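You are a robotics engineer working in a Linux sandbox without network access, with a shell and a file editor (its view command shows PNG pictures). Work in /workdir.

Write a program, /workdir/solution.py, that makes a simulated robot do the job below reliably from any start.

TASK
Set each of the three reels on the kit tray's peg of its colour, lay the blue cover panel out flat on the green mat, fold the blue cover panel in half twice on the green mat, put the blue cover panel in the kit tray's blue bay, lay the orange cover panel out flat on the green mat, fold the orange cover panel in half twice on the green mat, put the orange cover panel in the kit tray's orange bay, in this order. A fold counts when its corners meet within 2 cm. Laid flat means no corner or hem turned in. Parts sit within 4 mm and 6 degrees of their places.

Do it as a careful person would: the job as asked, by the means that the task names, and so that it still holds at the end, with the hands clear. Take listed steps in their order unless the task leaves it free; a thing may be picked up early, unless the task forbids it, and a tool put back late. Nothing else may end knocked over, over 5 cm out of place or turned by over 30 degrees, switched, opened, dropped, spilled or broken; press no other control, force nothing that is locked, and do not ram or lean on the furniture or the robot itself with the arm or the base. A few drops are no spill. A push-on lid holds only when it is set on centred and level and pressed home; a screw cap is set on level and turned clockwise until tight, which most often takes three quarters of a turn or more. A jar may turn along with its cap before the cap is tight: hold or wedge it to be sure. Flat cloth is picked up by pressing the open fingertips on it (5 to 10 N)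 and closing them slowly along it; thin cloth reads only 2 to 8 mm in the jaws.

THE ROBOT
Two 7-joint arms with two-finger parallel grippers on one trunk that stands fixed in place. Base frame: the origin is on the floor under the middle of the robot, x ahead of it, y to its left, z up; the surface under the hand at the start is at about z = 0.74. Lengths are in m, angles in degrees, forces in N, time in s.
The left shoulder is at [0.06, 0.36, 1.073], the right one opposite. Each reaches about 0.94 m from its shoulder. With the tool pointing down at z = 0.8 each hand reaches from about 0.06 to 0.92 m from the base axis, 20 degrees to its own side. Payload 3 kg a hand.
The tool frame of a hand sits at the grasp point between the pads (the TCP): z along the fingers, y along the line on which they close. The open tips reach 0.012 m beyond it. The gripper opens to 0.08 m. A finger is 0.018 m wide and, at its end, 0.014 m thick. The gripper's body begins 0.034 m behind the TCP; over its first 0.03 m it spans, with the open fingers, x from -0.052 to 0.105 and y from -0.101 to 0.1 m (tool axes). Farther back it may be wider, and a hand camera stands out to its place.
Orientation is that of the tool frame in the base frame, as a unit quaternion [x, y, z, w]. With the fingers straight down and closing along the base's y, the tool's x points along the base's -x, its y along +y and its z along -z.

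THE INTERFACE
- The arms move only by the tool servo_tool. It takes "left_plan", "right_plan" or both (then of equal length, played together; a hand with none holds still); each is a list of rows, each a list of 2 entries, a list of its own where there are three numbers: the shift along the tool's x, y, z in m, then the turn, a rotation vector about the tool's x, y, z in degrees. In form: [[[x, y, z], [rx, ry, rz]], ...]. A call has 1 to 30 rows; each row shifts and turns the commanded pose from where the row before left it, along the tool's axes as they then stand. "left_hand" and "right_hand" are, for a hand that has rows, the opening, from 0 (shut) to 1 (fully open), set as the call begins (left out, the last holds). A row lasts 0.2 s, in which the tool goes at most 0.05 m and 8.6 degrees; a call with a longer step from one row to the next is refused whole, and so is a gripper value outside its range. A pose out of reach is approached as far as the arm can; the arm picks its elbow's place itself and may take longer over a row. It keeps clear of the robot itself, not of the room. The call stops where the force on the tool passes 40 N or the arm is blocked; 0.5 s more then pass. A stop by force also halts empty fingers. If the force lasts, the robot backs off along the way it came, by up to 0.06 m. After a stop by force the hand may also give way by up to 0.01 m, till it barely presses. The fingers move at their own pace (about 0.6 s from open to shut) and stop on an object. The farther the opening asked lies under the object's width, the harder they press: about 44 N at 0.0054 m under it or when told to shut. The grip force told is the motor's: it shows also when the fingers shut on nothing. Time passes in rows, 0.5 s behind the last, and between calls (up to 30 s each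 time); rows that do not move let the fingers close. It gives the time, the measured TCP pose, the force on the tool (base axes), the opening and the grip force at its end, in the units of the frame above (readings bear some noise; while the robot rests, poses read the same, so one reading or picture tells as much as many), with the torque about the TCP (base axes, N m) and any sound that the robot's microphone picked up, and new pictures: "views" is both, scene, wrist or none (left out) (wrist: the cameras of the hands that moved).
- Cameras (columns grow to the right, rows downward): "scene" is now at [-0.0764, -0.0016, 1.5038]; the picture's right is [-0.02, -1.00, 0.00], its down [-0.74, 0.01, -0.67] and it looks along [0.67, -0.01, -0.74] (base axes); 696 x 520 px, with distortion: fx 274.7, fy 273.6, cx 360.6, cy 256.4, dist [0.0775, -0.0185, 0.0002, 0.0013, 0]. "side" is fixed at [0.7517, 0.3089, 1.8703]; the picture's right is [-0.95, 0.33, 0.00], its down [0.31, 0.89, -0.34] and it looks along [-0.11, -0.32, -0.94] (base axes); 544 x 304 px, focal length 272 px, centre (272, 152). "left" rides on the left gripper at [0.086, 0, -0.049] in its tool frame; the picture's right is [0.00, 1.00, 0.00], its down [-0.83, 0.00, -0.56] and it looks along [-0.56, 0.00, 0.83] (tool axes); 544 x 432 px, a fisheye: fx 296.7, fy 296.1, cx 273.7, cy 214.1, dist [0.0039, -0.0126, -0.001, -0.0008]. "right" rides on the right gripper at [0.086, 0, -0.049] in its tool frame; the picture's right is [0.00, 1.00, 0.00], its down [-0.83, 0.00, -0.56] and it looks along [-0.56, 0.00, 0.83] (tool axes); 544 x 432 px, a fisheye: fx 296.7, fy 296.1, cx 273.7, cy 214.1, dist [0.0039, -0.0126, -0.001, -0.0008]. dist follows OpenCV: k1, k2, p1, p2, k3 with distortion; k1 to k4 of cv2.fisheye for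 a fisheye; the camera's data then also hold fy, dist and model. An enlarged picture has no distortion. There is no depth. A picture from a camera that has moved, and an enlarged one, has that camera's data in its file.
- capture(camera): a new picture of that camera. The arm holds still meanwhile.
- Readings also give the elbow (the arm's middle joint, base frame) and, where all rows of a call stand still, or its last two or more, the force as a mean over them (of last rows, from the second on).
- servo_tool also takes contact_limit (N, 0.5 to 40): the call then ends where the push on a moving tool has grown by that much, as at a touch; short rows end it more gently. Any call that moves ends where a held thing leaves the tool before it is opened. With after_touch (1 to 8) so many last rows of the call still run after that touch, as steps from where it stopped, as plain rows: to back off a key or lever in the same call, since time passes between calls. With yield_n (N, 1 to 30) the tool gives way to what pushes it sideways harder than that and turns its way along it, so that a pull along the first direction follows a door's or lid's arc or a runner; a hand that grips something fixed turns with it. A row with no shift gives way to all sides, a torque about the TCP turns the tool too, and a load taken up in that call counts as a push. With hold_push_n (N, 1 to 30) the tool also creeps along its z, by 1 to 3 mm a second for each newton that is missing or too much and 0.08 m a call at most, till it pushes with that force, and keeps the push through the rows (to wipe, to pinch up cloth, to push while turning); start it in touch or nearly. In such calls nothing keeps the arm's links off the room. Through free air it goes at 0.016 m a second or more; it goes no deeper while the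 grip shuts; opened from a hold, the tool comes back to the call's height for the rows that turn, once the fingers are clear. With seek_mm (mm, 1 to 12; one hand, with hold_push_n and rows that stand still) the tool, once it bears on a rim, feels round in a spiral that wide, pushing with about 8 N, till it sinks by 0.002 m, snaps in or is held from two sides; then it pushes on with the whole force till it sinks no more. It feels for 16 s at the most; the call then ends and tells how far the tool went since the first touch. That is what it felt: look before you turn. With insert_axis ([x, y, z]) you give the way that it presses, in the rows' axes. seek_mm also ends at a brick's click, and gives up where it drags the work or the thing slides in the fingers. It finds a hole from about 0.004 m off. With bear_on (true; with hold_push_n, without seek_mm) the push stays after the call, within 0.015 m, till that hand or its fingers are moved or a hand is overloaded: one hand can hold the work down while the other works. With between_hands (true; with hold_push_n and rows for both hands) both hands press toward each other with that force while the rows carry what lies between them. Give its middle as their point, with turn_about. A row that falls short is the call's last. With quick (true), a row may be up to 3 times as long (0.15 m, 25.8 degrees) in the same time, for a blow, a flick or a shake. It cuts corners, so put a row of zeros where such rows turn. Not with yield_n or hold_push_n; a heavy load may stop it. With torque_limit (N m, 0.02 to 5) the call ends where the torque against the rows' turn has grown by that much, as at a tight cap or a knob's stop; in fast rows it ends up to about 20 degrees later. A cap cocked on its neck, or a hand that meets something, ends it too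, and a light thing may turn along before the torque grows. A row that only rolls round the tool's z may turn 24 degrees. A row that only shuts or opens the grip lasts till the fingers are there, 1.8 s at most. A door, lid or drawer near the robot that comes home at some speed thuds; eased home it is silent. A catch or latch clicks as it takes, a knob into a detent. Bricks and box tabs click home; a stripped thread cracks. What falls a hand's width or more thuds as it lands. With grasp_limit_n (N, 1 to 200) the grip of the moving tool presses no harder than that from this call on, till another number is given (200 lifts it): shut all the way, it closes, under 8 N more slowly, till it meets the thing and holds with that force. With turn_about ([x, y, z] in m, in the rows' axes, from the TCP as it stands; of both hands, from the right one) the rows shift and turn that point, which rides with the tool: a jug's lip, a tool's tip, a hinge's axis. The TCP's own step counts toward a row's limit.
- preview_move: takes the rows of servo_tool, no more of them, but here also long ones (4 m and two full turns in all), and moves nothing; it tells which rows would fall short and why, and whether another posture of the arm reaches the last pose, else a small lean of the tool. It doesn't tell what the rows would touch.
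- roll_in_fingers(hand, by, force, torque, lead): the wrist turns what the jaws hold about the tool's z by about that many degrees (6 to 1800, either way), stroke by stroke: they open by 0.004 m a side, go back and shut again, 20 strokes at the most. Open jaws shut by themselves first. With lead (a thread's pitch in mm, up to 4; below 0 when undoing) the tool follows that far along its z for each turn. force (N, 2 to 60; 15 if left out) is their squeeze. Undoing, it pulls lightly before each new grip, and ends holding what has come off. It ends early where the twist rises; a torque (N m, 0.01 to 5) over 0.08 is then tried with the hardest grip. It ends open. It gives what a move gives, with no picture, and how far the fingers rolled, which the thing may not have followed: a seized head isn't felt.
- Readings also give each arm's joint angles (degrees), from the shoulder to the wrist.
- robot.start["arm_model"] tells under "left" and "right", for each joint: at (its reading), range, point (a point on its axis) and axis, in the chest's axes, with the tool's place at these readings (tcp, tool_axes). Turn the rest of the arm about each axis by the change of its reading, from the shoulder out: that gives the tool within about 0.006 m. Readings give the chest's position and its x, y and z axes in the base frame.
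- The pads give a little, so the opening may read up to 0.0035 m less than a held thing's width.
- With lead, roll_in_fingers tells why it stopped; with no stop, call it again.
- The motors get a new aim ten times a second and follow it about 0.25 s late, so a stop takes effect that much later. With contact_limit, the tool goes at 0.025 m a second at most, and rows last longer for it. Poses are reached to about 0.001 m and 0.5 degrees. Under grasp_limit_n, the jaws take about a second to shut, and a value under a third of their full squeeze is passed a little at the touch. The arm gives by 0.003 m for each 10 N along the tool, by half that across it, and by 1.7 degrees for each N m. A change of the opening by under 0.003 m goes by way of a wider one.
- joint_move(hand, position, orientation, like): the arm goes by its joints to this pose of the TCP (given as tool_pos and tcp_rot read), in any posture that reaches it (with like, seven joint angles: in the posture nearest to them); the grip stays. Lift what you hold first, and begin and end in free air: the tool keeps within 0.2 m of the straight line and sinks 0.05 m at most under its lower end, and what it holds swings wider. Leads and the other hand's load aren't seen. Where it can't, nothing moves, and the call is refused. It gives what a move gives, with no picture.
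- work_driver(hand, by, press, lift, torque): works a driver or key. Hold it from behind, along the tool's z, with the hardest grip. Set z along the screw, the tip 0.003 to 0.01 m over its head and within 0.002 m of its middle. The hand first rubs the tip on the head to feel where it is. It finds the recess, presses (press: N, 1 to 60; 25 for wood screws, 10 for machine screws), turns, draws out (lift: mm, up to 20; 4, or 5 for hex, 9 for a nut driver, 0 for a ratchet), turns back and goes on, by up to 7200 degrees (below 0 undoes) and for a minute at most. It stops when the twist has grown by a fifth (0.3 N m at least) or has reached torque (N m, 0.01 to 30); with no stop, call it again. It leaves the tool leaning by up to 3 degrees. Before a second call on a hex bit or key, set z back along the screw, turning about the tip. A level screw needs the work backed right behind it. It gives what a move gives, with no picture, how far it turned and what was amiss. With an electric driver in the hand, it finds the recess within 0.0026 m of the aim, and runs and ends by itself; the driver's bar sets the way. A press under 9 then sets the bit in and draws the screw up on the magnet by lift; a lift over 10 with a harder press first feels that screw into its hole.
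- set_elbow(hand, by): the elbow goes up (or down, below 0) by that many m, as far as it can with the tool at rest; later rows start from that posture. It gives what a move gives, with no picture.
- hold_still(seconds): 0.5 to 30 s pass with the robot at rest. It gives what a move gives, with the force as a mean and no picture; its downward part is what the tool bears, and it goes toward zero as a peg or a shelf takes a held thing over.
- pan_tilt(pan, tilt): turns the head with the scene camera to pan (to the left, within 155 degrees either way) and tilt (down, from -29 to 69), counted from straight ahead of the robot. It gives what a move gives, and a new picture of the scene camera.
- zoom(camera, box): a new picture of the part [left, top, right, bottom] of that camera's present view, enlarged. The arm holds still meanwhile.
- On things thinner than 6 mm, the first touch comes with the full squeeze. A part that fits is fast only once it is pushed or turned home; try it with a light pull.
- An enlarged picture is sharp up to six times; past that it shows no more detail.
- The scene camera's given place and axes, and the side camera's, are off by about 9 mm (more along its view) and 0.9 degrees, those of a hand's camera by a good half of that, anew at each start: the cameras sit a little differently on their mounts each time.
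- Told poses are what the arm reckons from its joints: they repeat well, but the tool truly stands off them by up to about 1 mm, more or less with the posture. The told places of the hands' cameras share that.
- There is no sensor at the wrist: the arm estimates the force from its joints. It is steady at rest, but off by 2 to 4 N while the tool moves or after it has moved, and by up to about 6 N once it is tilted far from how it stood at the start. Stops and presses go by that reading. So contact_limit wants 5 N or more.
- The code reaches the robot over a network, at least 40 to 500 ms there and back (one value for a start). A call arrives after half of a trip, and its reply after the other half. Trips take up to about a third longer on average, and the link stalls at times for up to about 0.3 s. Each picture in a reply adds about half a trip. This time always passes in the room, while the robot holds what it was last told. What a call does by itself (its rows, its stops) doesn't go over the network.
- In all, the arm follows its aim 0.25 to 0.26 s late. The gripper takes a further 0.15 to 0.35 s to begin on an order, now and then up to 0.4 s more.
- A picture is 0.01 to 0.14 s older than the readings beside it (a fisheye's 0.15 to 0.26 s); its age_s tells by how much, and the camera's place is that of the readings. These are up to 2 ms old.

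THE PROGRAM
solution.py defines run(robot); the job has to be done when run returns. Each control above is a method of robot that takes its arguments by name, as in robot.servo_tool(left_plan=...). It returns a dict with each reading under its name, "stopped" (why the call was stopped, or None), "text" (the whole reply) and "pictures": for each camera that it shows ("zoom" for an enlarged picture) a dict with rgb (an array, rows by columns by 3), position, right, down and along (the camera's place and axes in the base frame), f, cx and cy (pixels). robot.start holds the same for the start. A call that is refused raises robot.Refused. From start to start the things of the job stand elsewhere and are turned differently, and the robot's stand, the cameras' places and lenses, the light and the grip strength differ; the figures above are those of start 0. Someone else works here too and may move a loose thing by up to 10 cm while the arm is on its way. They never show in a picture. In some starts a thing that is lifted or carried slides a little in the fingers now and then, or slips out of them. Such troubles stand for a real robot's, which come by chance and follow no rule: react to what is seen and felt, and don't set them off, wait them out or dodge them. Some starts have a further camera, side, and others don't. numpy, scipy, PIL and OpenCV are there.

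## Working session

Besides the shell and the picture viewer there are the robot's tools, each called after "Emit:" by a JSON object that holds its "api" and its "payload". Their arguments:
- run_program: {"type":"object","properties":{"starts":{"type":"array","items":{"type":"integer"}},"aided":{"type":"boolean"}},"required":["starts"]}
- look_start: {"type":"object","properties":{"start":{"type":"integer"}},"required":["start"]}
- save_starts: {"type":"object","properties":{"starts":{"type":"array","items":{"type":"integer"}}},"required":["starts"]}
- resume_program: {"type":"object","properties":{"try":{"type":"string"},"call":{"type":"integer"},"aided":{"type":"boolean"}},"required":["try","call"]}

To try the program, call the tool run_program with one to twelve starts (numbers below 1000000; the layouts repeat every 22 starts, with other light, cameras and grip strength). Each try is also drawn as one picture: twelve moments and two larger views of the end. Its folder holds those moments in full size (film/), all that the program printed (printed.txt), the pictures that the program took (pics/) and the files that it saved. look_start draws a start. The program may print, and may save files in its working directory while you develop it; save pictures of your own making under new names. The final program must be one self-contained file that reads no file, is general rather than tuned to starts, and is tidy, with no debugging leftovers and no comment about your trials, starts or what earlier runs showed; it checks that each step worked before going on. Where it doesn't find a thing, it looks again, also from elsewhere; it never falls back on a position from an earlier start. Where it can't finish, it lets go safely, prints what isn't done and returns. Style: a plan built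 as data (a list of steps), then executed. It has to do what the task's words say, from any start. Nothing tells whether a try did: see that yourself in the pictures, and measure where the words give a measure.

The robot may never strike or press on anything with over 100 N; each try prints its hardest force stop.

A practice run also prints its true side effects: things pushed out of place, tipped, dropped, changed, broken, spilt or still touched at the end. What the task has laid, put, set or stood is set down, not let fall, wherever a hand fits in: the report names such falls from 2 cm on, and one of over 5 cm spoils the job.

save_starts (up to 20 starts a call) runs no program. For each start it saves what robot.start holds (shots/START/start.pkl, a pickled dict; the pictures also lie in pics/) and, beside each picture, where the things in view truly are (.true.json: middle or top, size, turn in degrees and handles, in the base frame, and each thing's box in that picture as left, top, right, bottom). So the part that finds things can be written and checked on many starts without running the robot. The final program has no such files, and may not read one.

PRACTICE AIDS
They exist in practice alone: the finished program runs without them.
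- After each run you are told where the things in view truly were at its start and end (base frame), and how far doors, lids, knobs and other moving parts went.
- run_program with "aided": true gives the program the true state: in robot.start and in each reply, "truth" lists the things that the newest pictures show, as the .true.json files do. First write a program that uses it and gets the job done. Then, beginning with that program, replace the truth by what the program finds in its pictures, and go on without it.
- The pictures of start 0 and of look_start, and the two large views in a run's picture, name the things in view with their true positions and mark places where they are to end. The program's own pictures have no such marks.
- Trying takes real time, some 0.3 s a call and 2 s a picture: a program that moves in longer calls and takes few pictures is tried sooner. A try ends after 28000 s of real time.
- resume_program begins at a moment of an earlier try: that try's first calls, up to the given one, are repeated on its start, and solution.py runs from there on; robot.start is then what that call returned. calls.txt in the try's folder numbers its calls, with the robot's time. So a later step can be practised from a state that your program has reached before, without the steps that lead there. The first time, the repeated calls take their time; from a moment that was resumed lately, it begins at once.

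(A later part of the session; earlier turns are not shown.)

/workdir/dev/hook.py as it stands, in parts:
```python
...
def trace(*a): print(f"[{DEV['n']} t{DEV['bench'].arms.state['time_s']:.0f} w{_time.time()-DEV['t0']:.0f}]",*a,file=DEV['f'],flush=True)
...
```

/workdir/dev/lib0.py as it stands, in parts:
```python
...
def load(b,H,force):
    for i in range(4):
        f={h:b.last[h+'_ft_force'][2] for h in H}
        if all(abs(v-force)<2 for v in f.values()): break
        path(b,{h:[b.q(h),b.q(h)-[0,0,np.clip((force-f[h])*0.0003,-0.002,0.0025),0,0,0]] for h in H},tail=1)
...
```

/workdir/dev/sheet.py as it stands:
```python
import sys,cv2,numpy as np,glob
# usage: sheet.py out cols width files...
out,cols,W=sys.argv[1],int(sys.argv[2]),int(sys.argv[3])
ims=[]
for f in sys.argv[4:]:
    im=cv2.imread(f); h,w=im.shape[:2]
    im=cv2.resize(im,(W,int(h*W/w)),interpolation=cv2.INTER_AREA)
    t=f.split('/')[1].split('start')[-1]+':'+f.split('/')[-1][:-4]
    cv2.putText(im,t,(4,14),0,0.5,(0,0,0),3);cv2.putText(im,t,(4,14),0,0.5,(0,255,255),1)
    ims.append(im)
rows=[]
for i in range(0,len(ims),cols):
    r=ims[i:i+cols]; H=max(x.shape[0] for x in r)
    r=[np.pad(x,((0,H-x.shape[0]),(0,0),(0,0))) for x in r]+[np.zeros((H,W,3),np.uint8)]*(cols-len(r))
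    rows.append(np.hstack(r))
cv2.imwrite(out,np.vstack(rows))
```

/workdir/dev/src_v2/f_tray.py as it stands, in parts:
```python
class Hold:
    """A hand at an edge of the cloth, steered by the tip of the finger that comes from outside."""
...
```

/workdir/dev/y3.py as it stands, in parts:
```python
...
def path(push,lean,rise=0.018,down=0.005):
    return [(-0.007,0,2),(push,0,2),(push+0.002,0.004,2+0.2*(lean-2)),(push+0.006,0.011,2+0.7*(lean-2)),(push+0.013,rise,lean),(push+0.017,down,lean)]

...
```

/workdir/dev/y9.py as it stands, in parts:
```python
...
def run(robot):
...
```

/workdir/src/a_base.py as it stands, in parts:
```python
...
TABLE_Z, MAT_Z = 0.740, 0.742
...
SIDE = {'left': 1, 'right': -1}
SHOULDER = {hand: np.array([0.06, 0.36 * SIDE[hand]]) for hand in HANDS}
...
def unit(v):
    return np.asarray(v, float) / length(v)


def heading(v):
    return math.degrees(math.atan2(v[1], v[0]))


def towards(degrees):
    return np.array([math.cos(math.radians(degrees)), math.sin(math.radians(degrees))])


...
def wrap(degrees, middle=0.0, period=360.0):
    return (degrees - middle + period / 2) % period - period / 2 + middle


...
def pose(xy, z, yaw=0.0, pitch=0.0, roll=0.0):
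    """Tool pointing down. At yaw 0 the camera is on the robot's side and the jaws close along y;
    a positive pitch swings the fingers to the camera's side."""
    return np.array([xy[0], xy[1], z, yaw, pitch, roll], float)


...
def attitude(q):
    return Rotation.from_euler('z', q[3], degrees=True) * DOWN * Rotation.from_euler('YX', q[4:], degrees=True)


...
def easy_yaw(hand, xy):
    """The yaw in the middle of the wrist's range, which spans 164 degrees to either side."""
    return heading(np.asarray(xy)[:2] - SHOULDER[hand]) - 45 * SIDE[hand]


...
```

```bash
cd /workdir && for s in 1 5 3 10 9; do echo "== $s"; sed -n '/== fold the blue panel in half True/,/== fold the blue panel in half again/p' runs/071_start$s/trace.txt | grep -E 'jm|MOVE|risen|REFUSED|SHORT' | head -7 | sed -E 's/^\[[0-9]+ t[0-9]+ w[0-9]+\] (>> )?//' | cut -c1-520; done
```

```text
== 1
jm r [-8, -35, 62, 174, 75, 40, -105] [-0.076, -0.266, 1.3541] err 0,1,0
jm l [25, -8, 34, 165, 48, 15, -76] [0.0621, 0.3081, 1.3948] err 0,0,1
SHORT _move2 ached as far as the arm can: row 2 (row 2: the arm would meet the robot's body; short by 0.004 m and 1.0 degrees) right_tool_pos: [0.2697, -0.1236, 0.7487] right_tcp_rot: [0.692, -0.688, 0.06, -0.212]
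MOVE the right hand fell short of [  0.289  -0.125   0.778  90.    -13.     22.   ] l:-185,155,7 y-86 r0.39 F-0 w80.1 r:-172,12,7 y88 r0.32 F-3 w79.8 time_s: 251.7 left_tool_pos: [0.256, 0.0192, 0.7493] left_tcp_rot: [0.682, 0.698, 0.057, 0.212] left_ft_force: [-1.0, 1.6, -0.2] left_moment: [-0.23, 0.1, -0.13] left_gripper_width: 0.0801 left_grasp_force: 0.0 left_joint angles: [78.8, 33.1, -3.6, 158.5, 30.7, -33.3, -41.5] left_elbow: [0.1119, 0.124, 1.293] left hand out of reach, approached as far as the arm can: r
SHORT lift proached as far as the arm can: row 3 (row 3: the arm would meet the other arm; short by 0.023 m and 0.0 degrees) right_tool_pos: [0.2697, -0.1234, 0.7487] right_tcp_rot: [0.692, -0.688, 0.06, -0.212]
== 5
jm r [-6, -8, 37, 163, 45, 23, -100] [0.0832, -0.312, 1.3951] err 0,1,0
jm l [43, 3, 2, 152, 31, 18, -74] [0.1299, 0.2912, 1.385] err 0,-0,-0
risen l[59,30,-2,148,28,-22,-64] r[101,34,-49,147,137,17,-167]
SHORT _move2 proached as far as the arm can: row 6 (row 6: the arm would meet the other arm; short by 0.01 m and 1.0 degrees) right_tool_pos: [0.3924, -0.1278, 0.8085] right_tcp_rot: [0.718, -0.679, 0.004, -0.15] 
MOVE the right hand fell short of [  0.432  -0.133   0.844  90.    -13.      5.   ] l:-156,35,60 y-92 r0.48 F0 w2.8 r:-149,-93,66 y92 r0.41 F-1 w1.9 time_s: 273.7 left_tool_pos: [0.3849, 0.0001, 0.8021] left_tcp_rot: [0.718, 0.678, 0.019, 0.158] left_ft_force: [-1.1, -0.5, 0.5] left_moment: [0.23, -0.08, -0.09] left_gripper_width: 0.0028 left_grasp_force: 9.3 left_joint angles: [56.6, 22.1, -2.3, 147.8, 25.9, -8.5, -64.9] left_elbow: [0.1699, 0.1991, 1.335] left hand out of reach, approached as far as the arm can: 
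== 3
jm r [-2, -7, 36, 162, 44, 22, -97] [0.0869, -0.3121, 1.395] err 0,1,0
jm l [42, 2, 2, 154, 32, 18, -76] [0.1262, 0.298, 1.3872] err -0,-0,0
risen l[50,29,6,149,34,-25,-72] r[102,35,-48,145,138,16,-166]
jm l [-20, -20, -1, 128, 0, 72, -65] [0.0301, 0.35, 1.398] err -1,-0,0
jm r [46, 28, -5, 97, -17, 72, -41] [0.218, -0.2041, 1.3129] err -0,0,-0
== 10
jm r [34, 0, -6, 155, 32, 22, -92] [0.131, -0.3218, 1.3889] err 0,0,-0
jm l [51, 6, -12, 147, 32, 22, -81] [0.1459, 0.281, 1.378] err -0,0,-0
risen l[55,30,-7,145,15,-20,-58] r[79,31,-34,137,137,10,-176]
jm l [-13, -23, -1, 131, 0, 72, -59] [0.0138, 0.3499, 1.3959] err -0,-0,-1
jm r [55, 36, -18, 87, -9, 74, -48] [0.2261, -0.172, 1.282] err -0,-0,-0
== 9
jm r [8, -14, 34, 169, 52, 23, -98] [0.043, -0.3161, 1.396] err 0,0,0
jm l [13, -4, 38, 160, 40, 16, -78] [0.0922, 0.3011, 1.3931] err 0,0,0
risen l[74,28,-14,156,16,-25,-46] r[-44,-56,118,156,132,33,-133]
jm l [-26, -17, 0, 125, 0, 72, -71] [0.0499, 0.355, 1.3992] err 0,-0,0
jm r [51, 23, -6, 106, -16, 70, -37] [0.1919, -0.2112, 1.3319] err -0,-0,1
```

```bash
cd /workdir && for s in 2 4 5 9 13; do echo "== $s"; sed -n '/== lay the blue/,/== fold the blue panel in half/p' runs/071_start$s/trace.txt | grep -E 'jm|STOP|press|pinch' | head -9 | sed -E 's/^\[[0-9]+ t[0-9]+ w[0-9]+\] (>> )?//; s/the force on the tool passed its limit//' | cut -c1-170; done
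```

```text
== 2
jm l [26, 26, 3, 112, 7, 55, -156] [0.2482, 0.2619, 1.3221] err 0,0,0
jm r [84, 11, -22, 142, -25, 23, 86] [0.1042, -0.23, 1.369] err 0,-0,-0
STOP sink row 7 (right hand):  at 40 N (t l:108,5,15 y-180 r0.57 F0 w38.6 r:-144,8,16 y-0 r0.49 F2 w39.0
press l:108,5,15 y-180 r0.57 F7 w38.6 r:-142,8,15 y-0 r0.49 F33 w39.0
pinch TROUBLE the fingers did not get hold of the cloth l:108,5,15 y-180 r0.57 F8 w2.0 r:-142,8,15 y-0 r0.49 F0 w0.0
jm l [-30, -12, -1, 121, 0, 72, -76] [0.0691, 0.368, 1.3991] err 1,-1,0
jm r [14, -14, -1, 120, 0, 75, -57] [0.0618, -0.3611, 1.4] err -0,-1,-0
jm l [26, 27, 2, 111, 7, 56, -156] [0.2529, 0.2619, 1.318] err 0,-0,0
jm r [85, 11, -23, 142, -24, 23, 85] [0.1032, -0.2279, 1.3691] err -0,-0,0
== 4
jm l [52, 6, -5, 149, -36, 19, 84] [0.1359, 0.2742, 1.379] err 0,-0,-0
jm r [31, 44, 2, 82, 6, 68, -153] [0.2959, -0.2131, 1.2451] err 0,0,0
STOP sink row 7 (left hand):  at 40 N (th l:-123,0,16 y3 r0.46 F2 w38.6 r:127,13,15 y183 r0.68 F1 w38.6
STOP sink row 7 (left hand):  at 40 N (th l:-122,0,16 y3 r0.46 F3 w38.6 r:127,13,15 y183 r0.68 F2 w38.6
STOP sink row 3 (left hand):  at 40 N (th l:-122,0,15 y3 r0.46 F3 w38.6 r:128,13,15 y183 r0.68 F2 w38.6
press TROUBLE the fingertips do not come to rest on the cloth l:-122,0,15 y3 r0.46 F3 w38.6 r:128,13,15 y183 r0.68 F2 w38.6
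pinch TROUBLE the fingertips do not come to rest on the cloth l:-122,0,15 y3 r0.46 F3 w38.6 r:128,13,15 y183 r0.68 F2 w38.6
jm l [-24, -17, -1, 125, 0, 72, -71] [0.049, 0.357, 1.399] err 0,0,-0
jm r [7, -16, 0, 121, 0, 75, -63] [0.053, -0.3619, 1.4001] err -0,0,-1
== 5
jm l [40, 14, 4, 137, -32, 20, 69] [0.178, 0.255, 1.3591] err -0,0,-1
jm r [16, 51, 15, 71, -4, 72, -148] [0.338, -0.2601, 1.2112] err -0,-0,0
press l:-103,21,15 y-4 r0.53 F10 w39.1 r:146,2,15 y176 r0.71 F6 w38.4
STOP pinch row 2 (left hand):  at 40 N (th l:-104,21,15 y-4 r0.53 F2 w1.9 r:146,2,15 y176 r0.71 F0 w0.0
pinch TROUBLE the fingers did not get hold of the cloth l:-104,21,15 y-4 r0.53 F2 w1.9 r:146,2,15 y176 r0.71 F0 w0.0
jm l [-19, -20, -1, 128, -1, 72, -65] [0.0299, 0.3521, 1.398] err 0,-0,-0
jm r [2, -16, -1, 122, 0, 74, -69] [0.0501, -0.3619, 1.399] err 0,0,0
jm l [41, 14, 2, 137, -31, 19, 66] [0.177, 0.253, 1.3579] err 0,-0,-0
jm r [16, 50, 14, 72, -3, 72, -147] [0.3371, -0.2611, 1.2151] err -0,-1,-0
== 9
jm l [27, 7, 20, 148, -22, 22, 66] [0.15, 0.2839, 1.3779] err -0,0,-0
jm r [31, 40, 2, 89, 3, 58, -149] [0.2857, -0.2199, 1.2627] err 0,-0,1
STOP sink row 4 (left hand):  at 40 N (th l:-118,4,14 y-0 r0.46 F1 w38.9 r:133,3,15 y180 r0.68 F1 w38.6
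STOP sink row 1 (left hand):  at 40 N (th l:-117,4,16 y-0 r0.46 F2 w38.9 r:133,4,15 y180 r0.68 F1 w38.9
press l:-117,4,14 y0 r0.46 F6 w38.9 r:133,3,15 y180 r0.68 F6 w38.9
STOP pinch row 2 (left hand):  at 40 N (th l:-118,5,14 y-0 r0.46 F2 w1.8 r:133,4,15 y180 r0.68 F-0 w1.8
pinch l:-118,5,14 y-0 r0.46 F2 w1.8 r:133,4,15 y180 r0.68 F-0 w1.8
jm l [-24, -16, -2, 125, -1, 72, -70] [0.049, 0.358, 1.399] err 0,-0,-0
jm r [6, -16, 0, 121, 0, 75, -63] [0.0521, -0.3601, 1.3998] err 1,1,-0
== 13
jm l [50, 6, -3, 149, -36, 18, 81] [0.1368, 0.2761, 1.379] err -0,0,-0
jm r [30, 44, 3, 82, 6, 68, -152] [0.2979, -0.216, 1.2451] err 0,-1,0
press l:-119,4,15 y1 r0.46 F2 w38.9 r:130,8,15 y181 r0.68 F10 w38.9
pinch TROUBLE the fingers did not get hold of the cloth l:-119,4,15 y1 r0.46 F0 w0.0 r:131,8,15 y181 r0.68 F7 w1.8
jm l [-24, -17, -2, 125, 0, 72, -71] [0.0481, 0.3581, 1.399] err -0,1,-0
jm r [7, -16, 0, 121, 0, 74, -63] [0.0529, -0.3611, 1.4001] err -0,1,0
jm l [47, 6, 0, 149, -37, 19, 82] [0.1379, 0.278, 1.379] err 0,-1,0
jm r [22, 47, 14, 77, -3, 70, -148] [0.3181, -0.234, 1.229] err -0,-0,0
STOP sink row 3 (left hand):  at 40 N (th l:-120,5,15 y2 r0.46 F1 w38.9 r:141,13,15 y182 r0.69 F1 w38.9
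```

```bash
cd /workdir && cat dev/sol.py; cat > dev/ik.py <<'EOF'
import pickle,sys,numpy as np
sys.path.insert(0,'/workdir/dev')
import glob
ns={}
exec(''.join(open(f).read() for f in sorted(glob.glob('/workdir/src/[a-z]_*.py'))),ns); globals().update(ns)
S=pickle.load(open('/workdir/shots/0/start.pkl','rb')); M=S['arm_model']; CH=np.array(S['chest position'])
def fk(hand,j):
    m=M[hand]; R=np.eye(3); t=CH.copy(); pts=[]; axs=[]
    for a,p,d in zip(m['axis'],m['point'],np.radians(np.array(j)-m['at'])):
        pts.append(R@p+t); axs.append(R@a); r=Rotation.from_rotvec(np.array(a)*d).as_matrix(); t=t+R@(p-r@p); R=R@r
    return R@m['tcp']+t,R@np.array(m['tool_axes']).T,np.array(pts),np.array(axs)
def swivel(hand,P):
    s,e,w=P[0],P[3],P[4]; u=unit(w-s); side=unit(np.cross(u,(0,0,1))); up=np.cross(side,u)
    return -SIDE[hand]*math.degrees(math.atan2((e-s)@side,(e-s)@up))
def ik(hand,q,sw,j0=None):
    out=heading(q[:2]-SHOULDER[hand]); lo,hi=np.array(M[hand]['range']).T
    if j0 is None: j0=[-SIDE[hand]*out-sw,10+sw/2,sw,130,-sw/2,50,-SIDE[hand]*(out-wrap(q[3],easy_yaw(hand,q)))]
    def f(j):
        p,R,P,A=fk(hand,j); return [*(p-q[:3])*300,*(attitude(q).inv()*Rotation.from_matrix(R)).as_rotvec(degrees=True),0.3*(swivel(hand,P)-sw)]
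    r=least_squares(f,np.clip(j0,lo+1,hi-1),bounds=(lo,hi)); return r.x,r.cost
def show(hand,q,sw):
    j,c=ik(hand,q,sw); p,R,P,A=fk(hand,j); return f"{hand[0]} sw{sw} {np.round(j).astype(int).tolist()} elbow {np.round(P[3],2).tolist()} wrist {np.round(P[4],2).tolist()}"+(f' COST {c:.1f}' if c>0.05 else '')
if __name__=='__main__':
    for j,h in (([52,6,-5,149,-36,19,84],'left'),([102,35,-48,145,138,16,-166],'right'),([74,28,-14,156,16,-25,-46],'left')):
        p,R,P,A=fk(h,j); print(np.round(p,3),np.round(P[3],3),round(swivel(h,P)))
    for mx in (0.44,0.49,0.59):
        print('hem, mat_x',mx)
        for hand,y in (('right',-0.0965),('left',0.035)):
            hold=Hold(np.array([mx-0.19,y]),0,-90*SIDE[hand],-13,TABLE_Z)
            for sw in (-40,-20,0,20,40,60): print(show(hand,hold.pose(-0.022,-0.019,22,0.08),sw))
    print('pinch')
    for mx,my in ((0.44,-0.035),(0.49,0.015)):
        for sw in (-20,0,20,40,60): print(show('left',pose((mx-0.122,my),0.756,0,-8),sw))
EOF
python3 dev/ik.py
```

```text
import glob as _g
for _f in sorted(_g.glob('/workdir/src/[a-z]_*.py')): exec(compile(open(_f).read(),_f,'exec'))
np.set_printoptions(precision=1,suppress=True,linewidth=200)
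[0.367 0.019 0.867] [0.136 0.274 1.378] -1
[ 0.387 -0.118  0.776] [ 0.073 -0.126  1.3  ] -26
[0.336 0.02  0.775] [0.14  0.155 1.314] -7
hem, mat_x 0.44
r sw-40 [111, 40, -46, 169, -16, -33, 3] elbow [0.03, -0.11, 1.28] wrist [0.19, -0.21, 0.93] COST 17.9
r sw-20 [96, 33, -30, 170, 2, -33, -17] elbow [0.08, -0.13, 1.3] wrist [0.16, -0.21, 0.92] COST 14.0
r sw0 [51, 19, 0, 154, -151, 19, 113] elbow [0.18, -0.22, 1.34] wrist [0.26, -0.12, 0.97]
r sw20 [-4, 27, 44, 158, -139, 32, 84] elbow [0.26, -0.32, 1.33] wrist [0.26, -0.16, 0.97]
r sw40 [-28, 43, 59, 161, -137, 45, 65] elbow [0.31, -0.41, 1.27] wrist [0.26, -0.19, 0.96]
r sw60 [-42, 61, 62, 164, -138, 59, 50] elbow [0.33, -0.5, 1.19] wrist [0.25, -0.21, 0.95]
l sw-40 [116, 45, -49, 162, -23, -33, 14] elbow [0.0, 0.1, 1.26] wrist [0.2, 0.16, 0.93] COST 0.8
l sw-20 [98, 36, -28, 163, 5, -33, -15] elbow [0.06, 0.11, 1.29] wrist [0.16, 0.16, 0.91]
l sw0 [55, 23, 0, 146, -137, 16, 104] elbow [0.17, 0.2, 1.33] wrist [0.26, 0.07, 0.97]
l sw20 [8, 30, 41, 151, -129, 31, 80] elbow [0.26, 0.28, 1.32] wrist [0.26, 0.11, 0.96]
l sw40 [-15, 45, 58, 154, -128, 46, 66] elbow [0.32, 0.36, 1.27] wrist [0.26, 0.13, 0.96]
l sw60 [-28, 63, 64, 156, -131, 61, 54] elbow [0.36, 0.44, 1.19] wrist [0.25, 0.14, 0.95]
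hem, mat_x 0.49
r sw-40 [98, 39, -46, 164, -21, -33, -3] elbow [0.08, -0.11, 1.28] wrist [0.23, -0.21, 0.93] COST 17.4
r sw-20 [83, 33, -29, 165, -4, -33, -23] elbow [0.13, -0.13, 1.3] wrist [0.21, -0.21, 0.92] COST 10.3
r sw0 [62, 29, -6, 165, 15, -33, -44] elbow [0.17, -0.16, 1.31] wrist [0.19, -0.19, 0.92] COST 12.8
r sw20 [42, 29, 14, 163, 30, -33, -62] elbow [0.21, -0.2, 1.31] wrist [0.18, -0.16, 0.92] COST 26.1
r sw40 [-32, 45, 57, 156, -136, 41, 57] elbow [0.31, -0.44, 1.27] wrist [0.3, -0.2, 0.95]
r sw60 [-45, 62, 62, 159, -137, 55, 42] elbow [0.32, -0.52, 1.19] wrist [0.29, -0.21, 0.94]
l sw-40 [105, 45, -49, 157, -28, -33, 11] elbow [0.05, 0.09, 1.26] wrist [0.25, 0.16, 0.93] COST 1.2
l sw-20 [88, 36, -28, 159, -2, -33, -18] elbow [0.11, 0.12, 1.28] wrist [0.21, 0.16, 0.91]
l sw0 [65, 33, -2, 158, 24, -33, -47] elbow [0.16, 0.14, 1.29] wrist [0.18, 0.14, 0.9] COST 0.5
l sw20 [4, 31, 39, 146, -130, 28, 74] elbow [0.28, 0.29, 1.31] wrist [0.31, 0.11, 0.96]
l sw40 [-19, 46, 57, 149, -128, 43, 59] elbow [0.33, 0.38, 1.26] wrist [0.3, 0.14, 0.95]
l sw60 [-32, 64, 63, 152, -131, 57, 46] elbow [0.35, 0.46, 1.18] wrist [0.29, 0.15, 0.95]
hem, mat_x 0.59
r sw-40 [108, 50, -52, 142, 132, 26, -144] elbow [0.04, -0.08, 1.24] wrist [0.29, -0.07, 0.93]
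r sw-20 [64, 37, -28, 154, -18, -33, -26] elbow [0.2, -0.16, 1.28] wrist [0.3, -0.22, 0.91] COST 0.5
r sw0 [40, 33, 0, 155, 8, -33, -55] elbow [0.25, -0.2, 1.29] wrist [0.27, -0.19, 0.9] COST 0.1
r sw20 [19, 35, 24, 153, 30, -33, -81] elbow [0.28, -0.25, 1.29] wrist [0.26, -0.15, 0.91] COST 3.3
r sw40 [-34, 49, 54, 143, -130, 34, 43] elbow [0.32, -0.46, 1.25] wrist [0.39, -0.21, 0.94]
r sw60 [-48, 65, 62, 146, -131, 48, 28] elbow [0.32, -0.53, 1.17] wrist [0.37, -0.22, 0.93]
l sw-40 [88, 48, -49, 144, -44, -33, 14] elbow [0.13, 0.09, 1.24] wrist [0.35, 0.17, 0.93] COST 0.5
l sw-20 [72, 38, -29, 148, -17, -28, -18] elbow [0.18, 0.13, 1.28] wrist [0.31, 0.16, 0.91]
l sw0 [49, 35, 0, 148, 18, -28, -56] elbow [0.22, 0.17, 1.29] wrist [0.26, 0.13, 0.9]
l sw20 [-1, 36, 34, 134, -126, 21, 60] elbow [0.3, 0.32, 1.29] wrist [0.4, 0.13, 0.95]
l sw40 [-23, 50, 53, 138, -124, 36, 44] elbow [0.34, 0.41, 1.24] wrist [0.39, 0.15, 0.94]
l sw60 [-36, 67, 62, 140, -127, 51, 32] elbow [0.35, 0.48, 1.16] wrist [0.38, 0.16, 0.94]
pinch
l sw-20 [103, 35, -34, 138, 52, 14, 23] elbow [0.05, 0.12, 1.29] wrist [0.21, -0.0, 0.95]
l sw0 [53, 27, 0, 140, -38, 10, 91] elbow [0.19, 0.19, 1.32] wrist [0.29, 0.05, 0.96]
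l sw20 [14, 35, 36, 136, -71, 26, 112] elbow [0.28, 0.26, 1.29] wrist [0.32, 0.05, 0.97]
l sw40 [-6, 49, 56, 134, -86, 43, 116] elbow [0.33, 0.32, 1.25] wrist [0.33, 0.04, 0.97]
l sw60 [-17, 66, 67, 134, -96, 60, 116] elbow [0.37, 0.38, 1.17] wrist [0.33, 0.04, 0.97]
l sw-20 [95, 35, -34, 139, 59, 14, 9] elbow [0.08, 0.12, 1.29] wrist [0.25, 0.03, 0.95]
l sw0 [43, 26, 0, 142, -42, 8, 85] elbow [0.22, 0.21, 1.32] wrist [0.33, 0.1, 0.96]
l sw20 [4, 34, 36, 137, -75, 25, 106] elbow [0.29, 0.29, 1.3] wrist [0.36, 0.1, 0.96]
l sw40 [-16, 49, 56, 136, -88, 42, 109] elbow [0.34, 0.37, 1.25] wrist [0.37, 0.1, 0.97]
l sw60 [-27, 66, 67, 137, -98, 59, 108] elbow [0.36, 0.43, 1.17] wrist [0.37, 0.1, 0.96]
```

```bash
cd /workdir && python3 - <<'EOF'
import pickle,glob,numpy as np
for s in (1,4,5,18,0,6):
    L=pickle.load(open(f'runs/071_start{s}/log.pkl','rb')); print('==',s); last={}
    for e in L:
        for t in e['truth'] or []:
            if 'reel' in t['name']:
                c=np.array(t['centre']); n=t['name'][:4]
                if n not in last or np.linalg.norm(c-last[n])>0.004:
                    if n in last: print('  ',e['n'],e['tag'][:2],n,last[n],'->',c,'tilt',t.get('tilt'))
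                    last[n]=c
    import subprocess
    print(subprocess.run(f"grep -E 'TROUBLE|STOP|MOVE|take ' runs/071_start{s}/trace.txt | grep -E 'reel|take |STOP _move' | grep -v '^.*mount_reel TROUBLE the jaws' | cut -c1-150 | head -9",shell=True,capture_output=True,text=True).stdout)
EOF
```

```text
== 1
   21 ['mount_reel', 'set_reel'] oran [0.483 0.008 0.767] -> [ 0.562 -0.448  0.893] tilt 0
   29 ['mount_reel', 'set_reel'] oran [ 0.562 -0.448  0.893] -> [ 0.554 -0.455  0.792] tilt 1
   38 ['mount_reel', 'set_reel'] elas [ 0.687 -0.154  0.757] -> [ 0.571 -0.382  0.887] tilt 1
   46 ['mount_reel', 'set_reel'] elas [ 0.571 -0.382  0.887] -> [ 0.568 -0.379  0.785] tilt 1
   57 ['overview', 'spot_reels'] blue [ 0.779 -0.116  0.765] -> [ 0.827 -0.2    0.765] tilt 0
   70 ['take_reel', 'mount_reel'] blue [ 0.827 -0.2    0.765] -> [ 0.791 -0.196  0.765] tilt 0
   75 ['mount_reel', 'set_reel'] blue [ 0.791 -0.196  0.765] -> [ 0.584 -0.303  0.896] tilt 1
   81 ['mount_reel', 'set_reel'] blue [ 0.584 -0.303  0.896] -> [ 0.581 -0.302  0.793] tilt 1
   95 ['overview', 'shift_tray'] oran [ 0.554 -0.455  0.792] -> [ 0.556 -0.577  0.791] tilt 0
   95 ['overview', 'shift_tray'] blue [ 0.581 -0.302  0.793] -> [ 0.585 -0.423  0.791] tilt 0
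   95 ['overview', 'shift_tray'] elas [ 0.568 -0.379  0.785] -> [ 0.571 -0.501  0.783] tilt 0
[19 t34 w50] take orange r:43,144,42 y86 r0.56 F1 w35.3
[36 t74 w130] take black r:247,-17,26 y48 r0.66 F-0 w48.6
[42 t86 w152] STOP mount_reel row 3 (right hand): it sank and bears again, or is held from two side r:127,-242,54 y79 r0.51 F1 w48.6
[53 t99 w176] take_reel TROUBLE the jaws missed the blue reel r:338,20,39 y79 r0.76 F-0 w0.0
[64 t114 w197] take blue r:387,-65,37 y192 r0.78 F1 w35.3
[73 t127 w213] take blue r:350,-61,39 y73 r0.75 F0 w35.3

== 4
   20 ['mount_reel', 'set_reel'] oran [ 0.543 -0.133  0.767] -> [ 0.582 -0.313  0.896] tilt 0
   26 ['mount_reel', 'set_reel'] oran [ 0.582 -0.313  0.896] -> [ 0.58  -0.31   0.791] tilt 0
   38 ['overview', 'spot_reels'] elas [ 0.831 -0.036  0.757] -> [ 0.906 -0.028  0.757] tilt 0
   52 ['take_reel', 'mount_reel'] blue [0.846 0.064 0.765] -> [ 0.718 -0.004  0.765] tilt 0
   57 ['mount_reel', 'set_reel'] blue [ 0.718 -0.004  0.765] -> [ 0.644 -0.458  0.894] tilt 1
   64 ['mount_reel', 'set_reel'] blue [ 0.644 -0.458  0.894] -> [ 0.64  -0.456  0.791] tilt 0
[18 t32 w46] take orange r:54,-148,42 y115 r0.53 F2 w35.3
[34 t54 w86] take_reel TROUBLE the jaws missed the black reel r:341,-52,22 y203 r0.84 F4 w0.0
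[44 t69 w107] take blue l:357,48,36 y-201 r0.84 F1 w35.0
[55 t88 w132] take blue r:227,-18,40 y118 r0.75 F2 w35.6
[72 t112 w175] take_reel TROUBLE the jaws missed the black reel r:403,-48,49 y201 r0.89 F3 w0.0
[83 t128 w195] take_reel TROUBLE the jaws missed the black reel r:403,-48,51 y202 r0.89 F2 w0.0
[94 t144 w214] take_reel TROUBLE the jaws missed the black reel r:404,-48,52 y201 r0.90 F2 w0.0

== 5
   20 ['mount_reel', 'set_reel'] elas [ 0.573 -0.107  0.759] -> [ 0.593 -0.386  0.887] tilt 1
   28 ['mount_reel', 'set_reel'] elas [ 0.593 -0.386  0.887] -> [ 0.584 -0.381  0.783] tilt 0
   40 ['overview', 'spot_reels'] blue [ 0.811 -0.141  0.765] -> [ 0.777 -0.191  0.765] tilt 0
   48 ['mount_reel', 'set_reel'] blue [ 0.777 -0.191  0.765] -> [ 0.594 -0.463  0.895] tilt 1
   54 ['mount_reel', 'set_reel'] blue [ 0.594 -0.463  0.895] -> [ 0.592 -0.459  0.791] tilt 0
   68 ['take_reel', 'mount_reel'] oran [ 0.84  -0.034  0.765] -> [ 0.75  -0.076  0.765] tilt 0
   73 ['mount_reel', 'set_reel'] oran [ 0.75  -0.076  0.765] -> [ 0.579 -0.307  0.894] tilt 0
   80 ['mount_reel', 'set_reel'] oran [ 0.579 -0.307  0.894] -> [ 0.577 -0.304  0.791] tilt 0
[18 t31 w47] take black r:33,-72,28 y101 r0.57 F-0 w49.6
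[36 t72 w125] take_reel TROUBLE the jaws missed the blue reel r:271,-105,37 y196 r0.78 F-2 w0.0
[46 t87 w145] take blue r:237,-156,40 y88 r0.74 F-0 w35.7
[62 t109 w179] take orange r:300,1,37 y203 r0.85 F-1 w35.7
[71 t122 w195] take orange r:209,-41,40 y97 r0.75 F-0 w34.4

== 18
   21 ['mount_reel', 'set_reel'] oran [ 0.721 -0.237  0.765] -> [ 0.57  -0.387  0.894] tilt 0
   27 ['mount_reel', 'set_reel'] oran [ 0.57  -0.387  0.894] -> [ 0.568 -0.383  0.791] tilt 0
   38 ['overview', 'spot_reels'] elas [ 0.707 -0.064  0.757] -> [ 0.735 -0.138  0.757] tilt 0
   46 ['mount_reel', 'set_reel'] elas [ 0.735 -0.138  0.757] -> [ 0.576 -0.465  0.887] tilt 1
   53 ['mount_reel', 'set_reel'] elas [ 0.576 -0.465  0.887] -> [ 0.573 -0.461  0.783] tilt 0
   67 ['take_reel', 'mount_reel'] blue [ 0.789 -0.08   0.765] -> [ 0.76  -0.096  0.765] tilt 0
   72 ['mount_reel', 'set_reel'] blue [ 0.76  -0.096  0.765] -> [ 0.581 -0.542  0.896] tilt 1
   78 ['mount_reel', 'set_reel'] blue [ 0.581 -0.542  0.896] -> [ 0.577 -0.538  0.791] tilt 0
[19 t34 w48] take orange r:231,-151,40 y100 r0.67 F3 w34.6
[34 t56 w89] take_reel TROUBLE the jaws missed the black reel r:216,21,26 y-5 r0.71 F0 w0.0
[44 t71 w109] take black r:244,-52,26 y93 r0.71 F0 w49.1
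[61 t94 w151] take blue r:300,3,37 y201 r0.78 F1 w34.3
[70 t107 w170] take blue r:270,-11,41 y95 r0.75 F0 w35.4

== 0
   20 ['mount_reel', 'set_reel'] oran [ 0.601 -0.057  0.767] -> [ 0.619 -0.324  0.895] tilt 0
   27 ['mount_reel', 'set_reel'] oran [ 0.619 -0.324  0.895] -> [ 0.619 -0.32   0.791] tilt 0
   41 ['take_reel', 'mount_reel'] blue [ 0.888 -0.082  0.765] -> [ 0.711 -0.086  0.767] tilt 0
   46 ['mount_reel', 'set_reel'] blue [ 0.711 -0.086  0.767] -> [ 0.698 -0.46   0.896] tilt 0
   51 ['mount_reel', 'set_reel'] blue [ 0.698 -0.46   0.896] -> [ 0.696 -0.455  0.791] tilt 0
   66 ['take_reel', 'mount_reel'] elas [0.875 0.017 0.757] -> [0.711 0.003 0.759] tilt 0
   73 ['overview', 'spot_reels'] elas [0.711 0.003 0.759] -> [ 0.659 -0.042  0.759] tilt 0
   80 ['mount_reel', 'set_reel'] elas [ 0.659 -0.042  0.759] -> [ 0.658 -0.391  0.886] tilt 1
   86 ['mount_reel', 'set_reel'] elas [ 0.658 -0.391  0.886] -> [ 0.656 -0.388  0.783] tilt 0
[18 t37 w52] take orange r:11,-71,42 y119 r0.62 F-2 w35.3
[35 t65 w96] take blue r:297,-96,35 y199 r0.87 F-1 w34.4
[44 t81 w119] take blue r:121,-100,41 y113 r0.71 F-2 w34.7
[59 t108 w161] take black l:284,2,21 y-203 r0.88 F1 w48.1
[69 t126 w184] take_reel TROUBLE the hand met something on its way to the black reel r:121,-11,46 y119 r0.75 F-1 w79.9
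[69 t126 w184] mount_reel TROUBLE the hand met something on its way to the black reel r:121,-11,46 y119 r0.75 F-1 w79.9
[78 t141 w203] take black r:69,-56,28 y118 r0.68 F-2 w48.4

== 6
   20 ['mount_reel', 'set_reel'] oran [ 0.634 -0.15   0.765] -> [ 0.594 -0.495  0.897] tilt 1
   27 ['mount_reel', 'set_reel'] oran [ 0.594 -0.495  0.897] -> [ 0.594 -0.493  0.791] tilt 0
   38 ['overview', 'spot_reels'] blue [ 0.659 -0.08   0.765] -> [ 0.57  -0.159  0.767] tilt 180
   46 ['mount_reel', 'set_reel'] blue [ 0.57  -0.159  0.767] -> [ 0.609 -0.338  0.896] tilt 180
   70 ['mount_reel', 'set_reel'] blue [ 0.609 -0.338  0.896] -> [ 0.606 -0.337  0.791] tilt 180
   70 ['mount_reel', 'set_reel'] elas [0.727 0.016 0.757] -> [ 0.599 -0.415  0.783] tilt 0
[18 t32 w45] take orange r:193,-113,39 y80 r0.61 F2 w34.7
[34 t55 w87] take blue r:218,-47,40 y85 r0.66 F1 w34.5
[35 t57 w91] STOP _move2 row 10 (right hand): the held thing left the tool; the commanded pose 
[35 t57 w91] mount_reel TROUBLE a move was stopped in row 10 (right hand): the held thing left the tool; the commanded pose is now the measured one 
[44 t69 w108] take blue r:129,-123,42 y82 r0.55 F2 w34.5
[60 t91 w146] take black r:286,51,27 y89 r0.76 F2 w47.8
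```

```bash
cd /workdir && cat > dev/t10.py <<'EOF'
exec(open('/workdir/dev/ik.py').read().split("if __name__")[0])
def reachable(hand,q):
    lo,hi=np.array(M[hand]['range']).T; out=heading(q[:2]-SHOULDER[hand])
    def f(j):
        p,R,P,A=fk(hand,j); return [*(p-q[:3])*1000,*(attitude(q).inv()*Rotation.from_matrix(R)).as_rotvec(degrees=True)]
    r=least_squares(f,[out,70,0,40,0,110,-135],bounds=(lo,hi)); return r.cost<0.1,r.x
for z in (0.765,0.78):
  for pitch in (0,25,38,45,50,55,60,70):
    a,b=0.7,1.1
    for _ in range(9):
        m=(a+b)/2; q=pose(SHOULDER['right']+m*towards(20),z,200,pitch); ok,j=reachable('right',q)
        if ok: a=m; jj=j
        else: b=m
    low=min((attitude(q).apply(c)[2]) for c in [(-0.052,0,-0.034),(-0.052,0,-0.064),(-0.009,0,0.012)])
    print(z,pitch,round(a,3),np.round(jj).astype(int),'lowest',round(z+low-0.74,3))
EOF
python3 dev/t10.py
```

```text
0.765 0 0.802 [  20   83    0   27    0   69 -180] lowest 0.013
0.765 25 0.87 [  20   88    0   27    0   40 -180] lowest 0.01
0.765 38 0.888 [  20   91    0   27    0   24 -180] lowest 0.01
0.765 45 0.863 [  26   78   -6   57   29    1 -202] lowest 0.01
0.765 50 0.856 [ 39  83 -26  50  90   6 119] lowest 0.007
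0.765 55 0.891 [  20   97    0   27    0    2 -180] lowest 0.002
0.765 60 0.886 [  20   98    0   27    0   -5 -180] lowest -0.003
0.765 70 0.7 [  20   98    0   27    0   -5 -180] lowest -0.012
0.78 0 0.803 [  20   82    0   27    0   71 -180] lowest 0.028
0.78 25 0.873 [  20   87    0   27    0   41 -180] lowest 0.025
0.78 38 0.892 [  18   91    7   26  -10   25 -177] lowest 0.025
0.78 45 0.893 [  21   86   -2   39    4   11 -182] lowest 0.025
0.78 50 0.858 [ 39  81 -27  52  90   6 119] lowest 0.022
0.78 55 0.896 [  20   95    0   27    0    3 -180] lowest 0.017
0.78 60 0.892 [  20   97    0   27    0   -4 -180] lowest 0.012
0.78 70 0.7 [  20   97    0   27    0   -4 -180] lowest 0.003
```

```bash
cd /workdir && python3 - <<'EOF'
import pickle,glob,numpy as np
for s in (84,18,62):
    L=pickle.load(open(f'runs/072_start{s}/log.pkl','rb')); print('==',s)
    for e in L:
        if e['tag'][0]=='hang_and_lay':
            t=[t for t in e['truth'] if t['name'].startswith('blue cover')][0]; p=np.array(e['state']['right_tool_pos'])
            print(np.round((np.array(t['own_corners'])-p)*1000).astype(int).tolist(),'centre',np.round((np.array(t['centre'])-p)*1000),'top',round((t['top_z']-p[2])*1000))
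import json
for s in range(22):
    try: T=json.load(open(glob.glob(f'shots/{s}/pics/*scene*.true.json')[0]))
    except Exception as e: print(s,e); continue
    T=T if isinstance(T,list) else T.get('things',T)
    d={t['name']:t for t in T}; m=d['green mat']['top']; k=d['kit tray']
    print(s,'mat',m[:2],'tray',np.round(np.array(k['centre'][:2])-m[:2],3),k['yaw'],'blue',np.round(np.array(d['blue cover panel']['centre'][:2])-m[:2],2),'orange',np.round(np.array(d['orange cover panel']['centre'][:2])-m[:2],2))
EOF
grep -h 'above blue' runs/072_start*/trace.txt | grep 'Q MAX 1' | sed -E 's/.*size ([0-9,]+).*/\1/' | tr '\n' ' '
```

```text
== 84
[[18, 85, -116], [30, 80, -97], [-29, 70, -131], [-13, 70, -124]] centre [  4.   3. -54.] top 15
[[-5, 80, -118], [8, 76, -102], [-26, 64, -128], [-15, 65, -124]] centre [  2.  -1. -53.] top 14
[[37, -10, -186], [28, -5, -176], [16, -22, -186], [34, -21, -178]] centre [  9.  -0. -82.] top 16
[[25, -1, -179], [28, 12, -169], [-6, 5, -180], [8, 0, -179]] centre [  2.   4. -76.] top 16
== 18
[[53, 86, -97], [70, 82, -72], [-26, 84, -122], [38, 89, -93]] centre [ 10.   5. -46.] top 24
[[23, 89, -97], [47, 69, -79], [-8, 93, -102], [20, 88, -88]] centre [  5.   5. -37.] top 29
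[[57, 25, -152], [38, 39, -131], [33, 4, -183], [53, 15, -159]] centre [-10.   3. -76.] top 13
[[65, 36, -152], [31, 49, -119], [49, 11, -138], [67, 24, -150]] centre [ -4.   6. -66.] top 15
== 62
[[51, 88, -97], [43, 78, -79], [-5, 86, -130], [9, 83, -119]] centre [  1.   4. -52.] top 26
[[16, 78, -88], [60, 44, -68], [10, 64, -114], [16, 62, -105]] centre [  2.  -2. -32.] top 34
0 mat [0.59, 0.015] tray [ 0.067 -0.403] 120.0 blue [-0.07  0.32] orange [0.21 0.32]
1 mat [0.44, -0.135] tray [ 0.133 -0.232] -100.0 blue [-0.08  0.33] orange [0.15 0.34]
2 mat [0.44, 0.065] tray [ 0.116 -0.387] 68.0 blue [-0.08  0.34] orange [0.17 0.32]
3 mat [0.54, -0.035] tray [ 0.01  -0.175] -4.0 blue [-0.08  0.31] orange [0.15 0.3 ]
4 mat [0.49, 0.015] tray [ 0.121 -0.397] 113.0 blue [-0.08  0.32] orange [0.2  0.35]
5 mat [0.54, -0.035] tray [ 0.051 -0.349] 96.0 blue [-0.07  0.35] orange [0.2  0.35]
6 mat [0.44, -0.035] tray [ 0.162 -0.378] -95.0 blue [-0.08  0.34] orange [0.18 0.33]
7 mat [0.44, -0.035] tray [ 0.051 -0.372] 106.0 blue [-0.08  0.34] orange [0.18 0.31]
8 mat [0.54, -0.035] tray [ 0.058 -0.333] -91.0 blue [-0.06  0.33] orange [0.2  0.26]
9 mat [0.49, 0.015] tray [ 0.157 -0.332] -132.0 blue [-0.07  0.36] orange [0.2  0.35]
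10 mat [0.59, -0.085] tray [ 0.105 -0.289] 92.0 blue [-0.08  0.3 ] orange [0.17 0.3 ]
11 mat [0.49, 0.015] tray [ 0.092 -0.408] -100.0 blue [-0.07  0.35] orange [0.18 0.32]
12 mat [0.49, -0.085] tray [ 0.149 -0.384] -97.0 blue [-0.06  0.35] orange [0.17 0.37]
13 mat [0.49, 0.015] tray [ 0.051 -0.374] -80.0 blue [-0.08  0.36] orange [0.21 0.27]
14 mat [0.49, 0.015] tray [ 0.112 -0.408] 93.0 blue [-0.07  0.35] orange [0.2  0.34]
15 mat [0.49, 0.015] tray [ 0.006 -0.198] -173.0 blue [-0.08  0.35] orange [0.17 0.33]
16 mat [0.49, 0.015] tray [ 0.096 -0.372] -98.0 blue [-0.07  0.37] orange [0.15 0.26]
17 mat [0.49, 0.015] tray [ 0.135 -0.363] 113.0 blue [-0.08  0.34] orange [0.15 0.34]
18 mat [0.49, -0.085] tray [ 0.083 -0.376] 93.0 blue [-0.09  0.32] orange [0.17 0.35]
19 mat [0.54, -0.035] tray [ 0.077 -0.32 ] 16.0 blue [-0.07  0.34] orange [0.16 0.38]
20 mat [0.59, 0.015] tray [ 0.106 -0.41 ] 117.0 blue [-0.08  0.31] orange [0.21 0.31]
21 mat [0.49, 0.015] tray [ 0.164 -0.389] -97.0 blue [-0.08  0.34] orange [0.2  0.26]
150,183 149,183 152,182 151,183 152,183 155,175 151,182 149,182 149,184 152,183 153,180 144,177 
```

```bash
cd /workdir && for s in 18 40 62 84 106 128 150 194 216 238 260; do f=runs/072_start$s/trace.txt; echo "$s $(grep -m1 overhangs $f | sed 's/.*overhangs//') | $(grep -m1 '>> shut' $f | sed -E 's/.*shut l:[^w]*w([0-9.]+) r:[^w]*w([0-9.]+)/\1 \2/') | $(grep 'above' $f | sed -n 2p | sed 's/.*| //')"; done; rm -f dev/s.png; python3 dev/sheet.py dev/s.png 4 480 $(for s in 18 128 194 150; do ls runs/072_start$s/my_*shot.png | head -1; done) $(for s in 18 128 194 150; do ls runs/072_start$s/my_*above.png | sed -n 2p; done)
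```

```text
18  11,20 | 1.9 1.6 | -6,124,35 -3,119,25 261,126,2 256,126,5 | Q MAX 10 4,2,1 -5,-2,2 2,-0,0 -1,0,1 top20
40  12,19 | 1.9 1.9 | -6,125,35 -3,116,26 261,124,0 255,123,1 | Q MAX 13 6,3,0 -4,-4,3 1,1,0 -4,-0,1 top21
62  12,21 | 1.9 1.9 | -5,124,35 -1,119,25 263,123,0 255,122,2 | Q MAX 13 6,4,1 -5,-1,4 3,-1,0 -3,-1,1 top33
84  8,18 | 1.8 1.8 | -5,124,34 -1,119,24 263,127,0 258,126,1 | Q MAX 13 5,1,1 -5,-5,6 2,3,0 -2,2,1 top22
106  10,19 | 2.0 1.7 | -6,120,36 -3,116,26 261,125,0 251,127,3 | Q MAX 16 9,-0,1 -3,-6,6 1,2,0 -6,4,1 top21
128  11,19 | 2.1 1.8 | -8,120,38 2,113,15 259,125,0 246,129,6 | Q MAX 32 17,1,0 -10,-9,15 2,2,0 -8,6,2 top20
150  11,19 | 2.0 2.0 | -8,123,39 -2,115,26 262,126,0 247,130,1 | Q MAX 19 11,3,0 -5,-5,7 3,-0,0 -8,4,1 top21
194  11,20 | 1.8 1.8 | -7,122,38 -0,118,24 263,121,0 247,127,0 | Q MAX 21 12,2,2 -6,-3,3 2,-0,0 -9,1,1 top25
216  12,20 | 1.9 1.9 | -6,122,38 -2,117,26 262,127,0 249,132,2 | Q MAX 19 10,-1,3 -4,-6,6 3,2,0 -8,6,1 top21
238  10,19 | 2.1 1.8 | -6,125,33 -1,122,22 262,128,0 255,128,1 | Q MAX 13 4,-0,7 -4,-5,9 2,3,0 -3,3,1 top20
260  10,18 | 2.1 1.8 | -4,121,34 -1,116,24 263,123,0 258,122,1 | Q MAX 12 5,3,1 -5,-4,3 2,1,0 -3,0,1 top21
```

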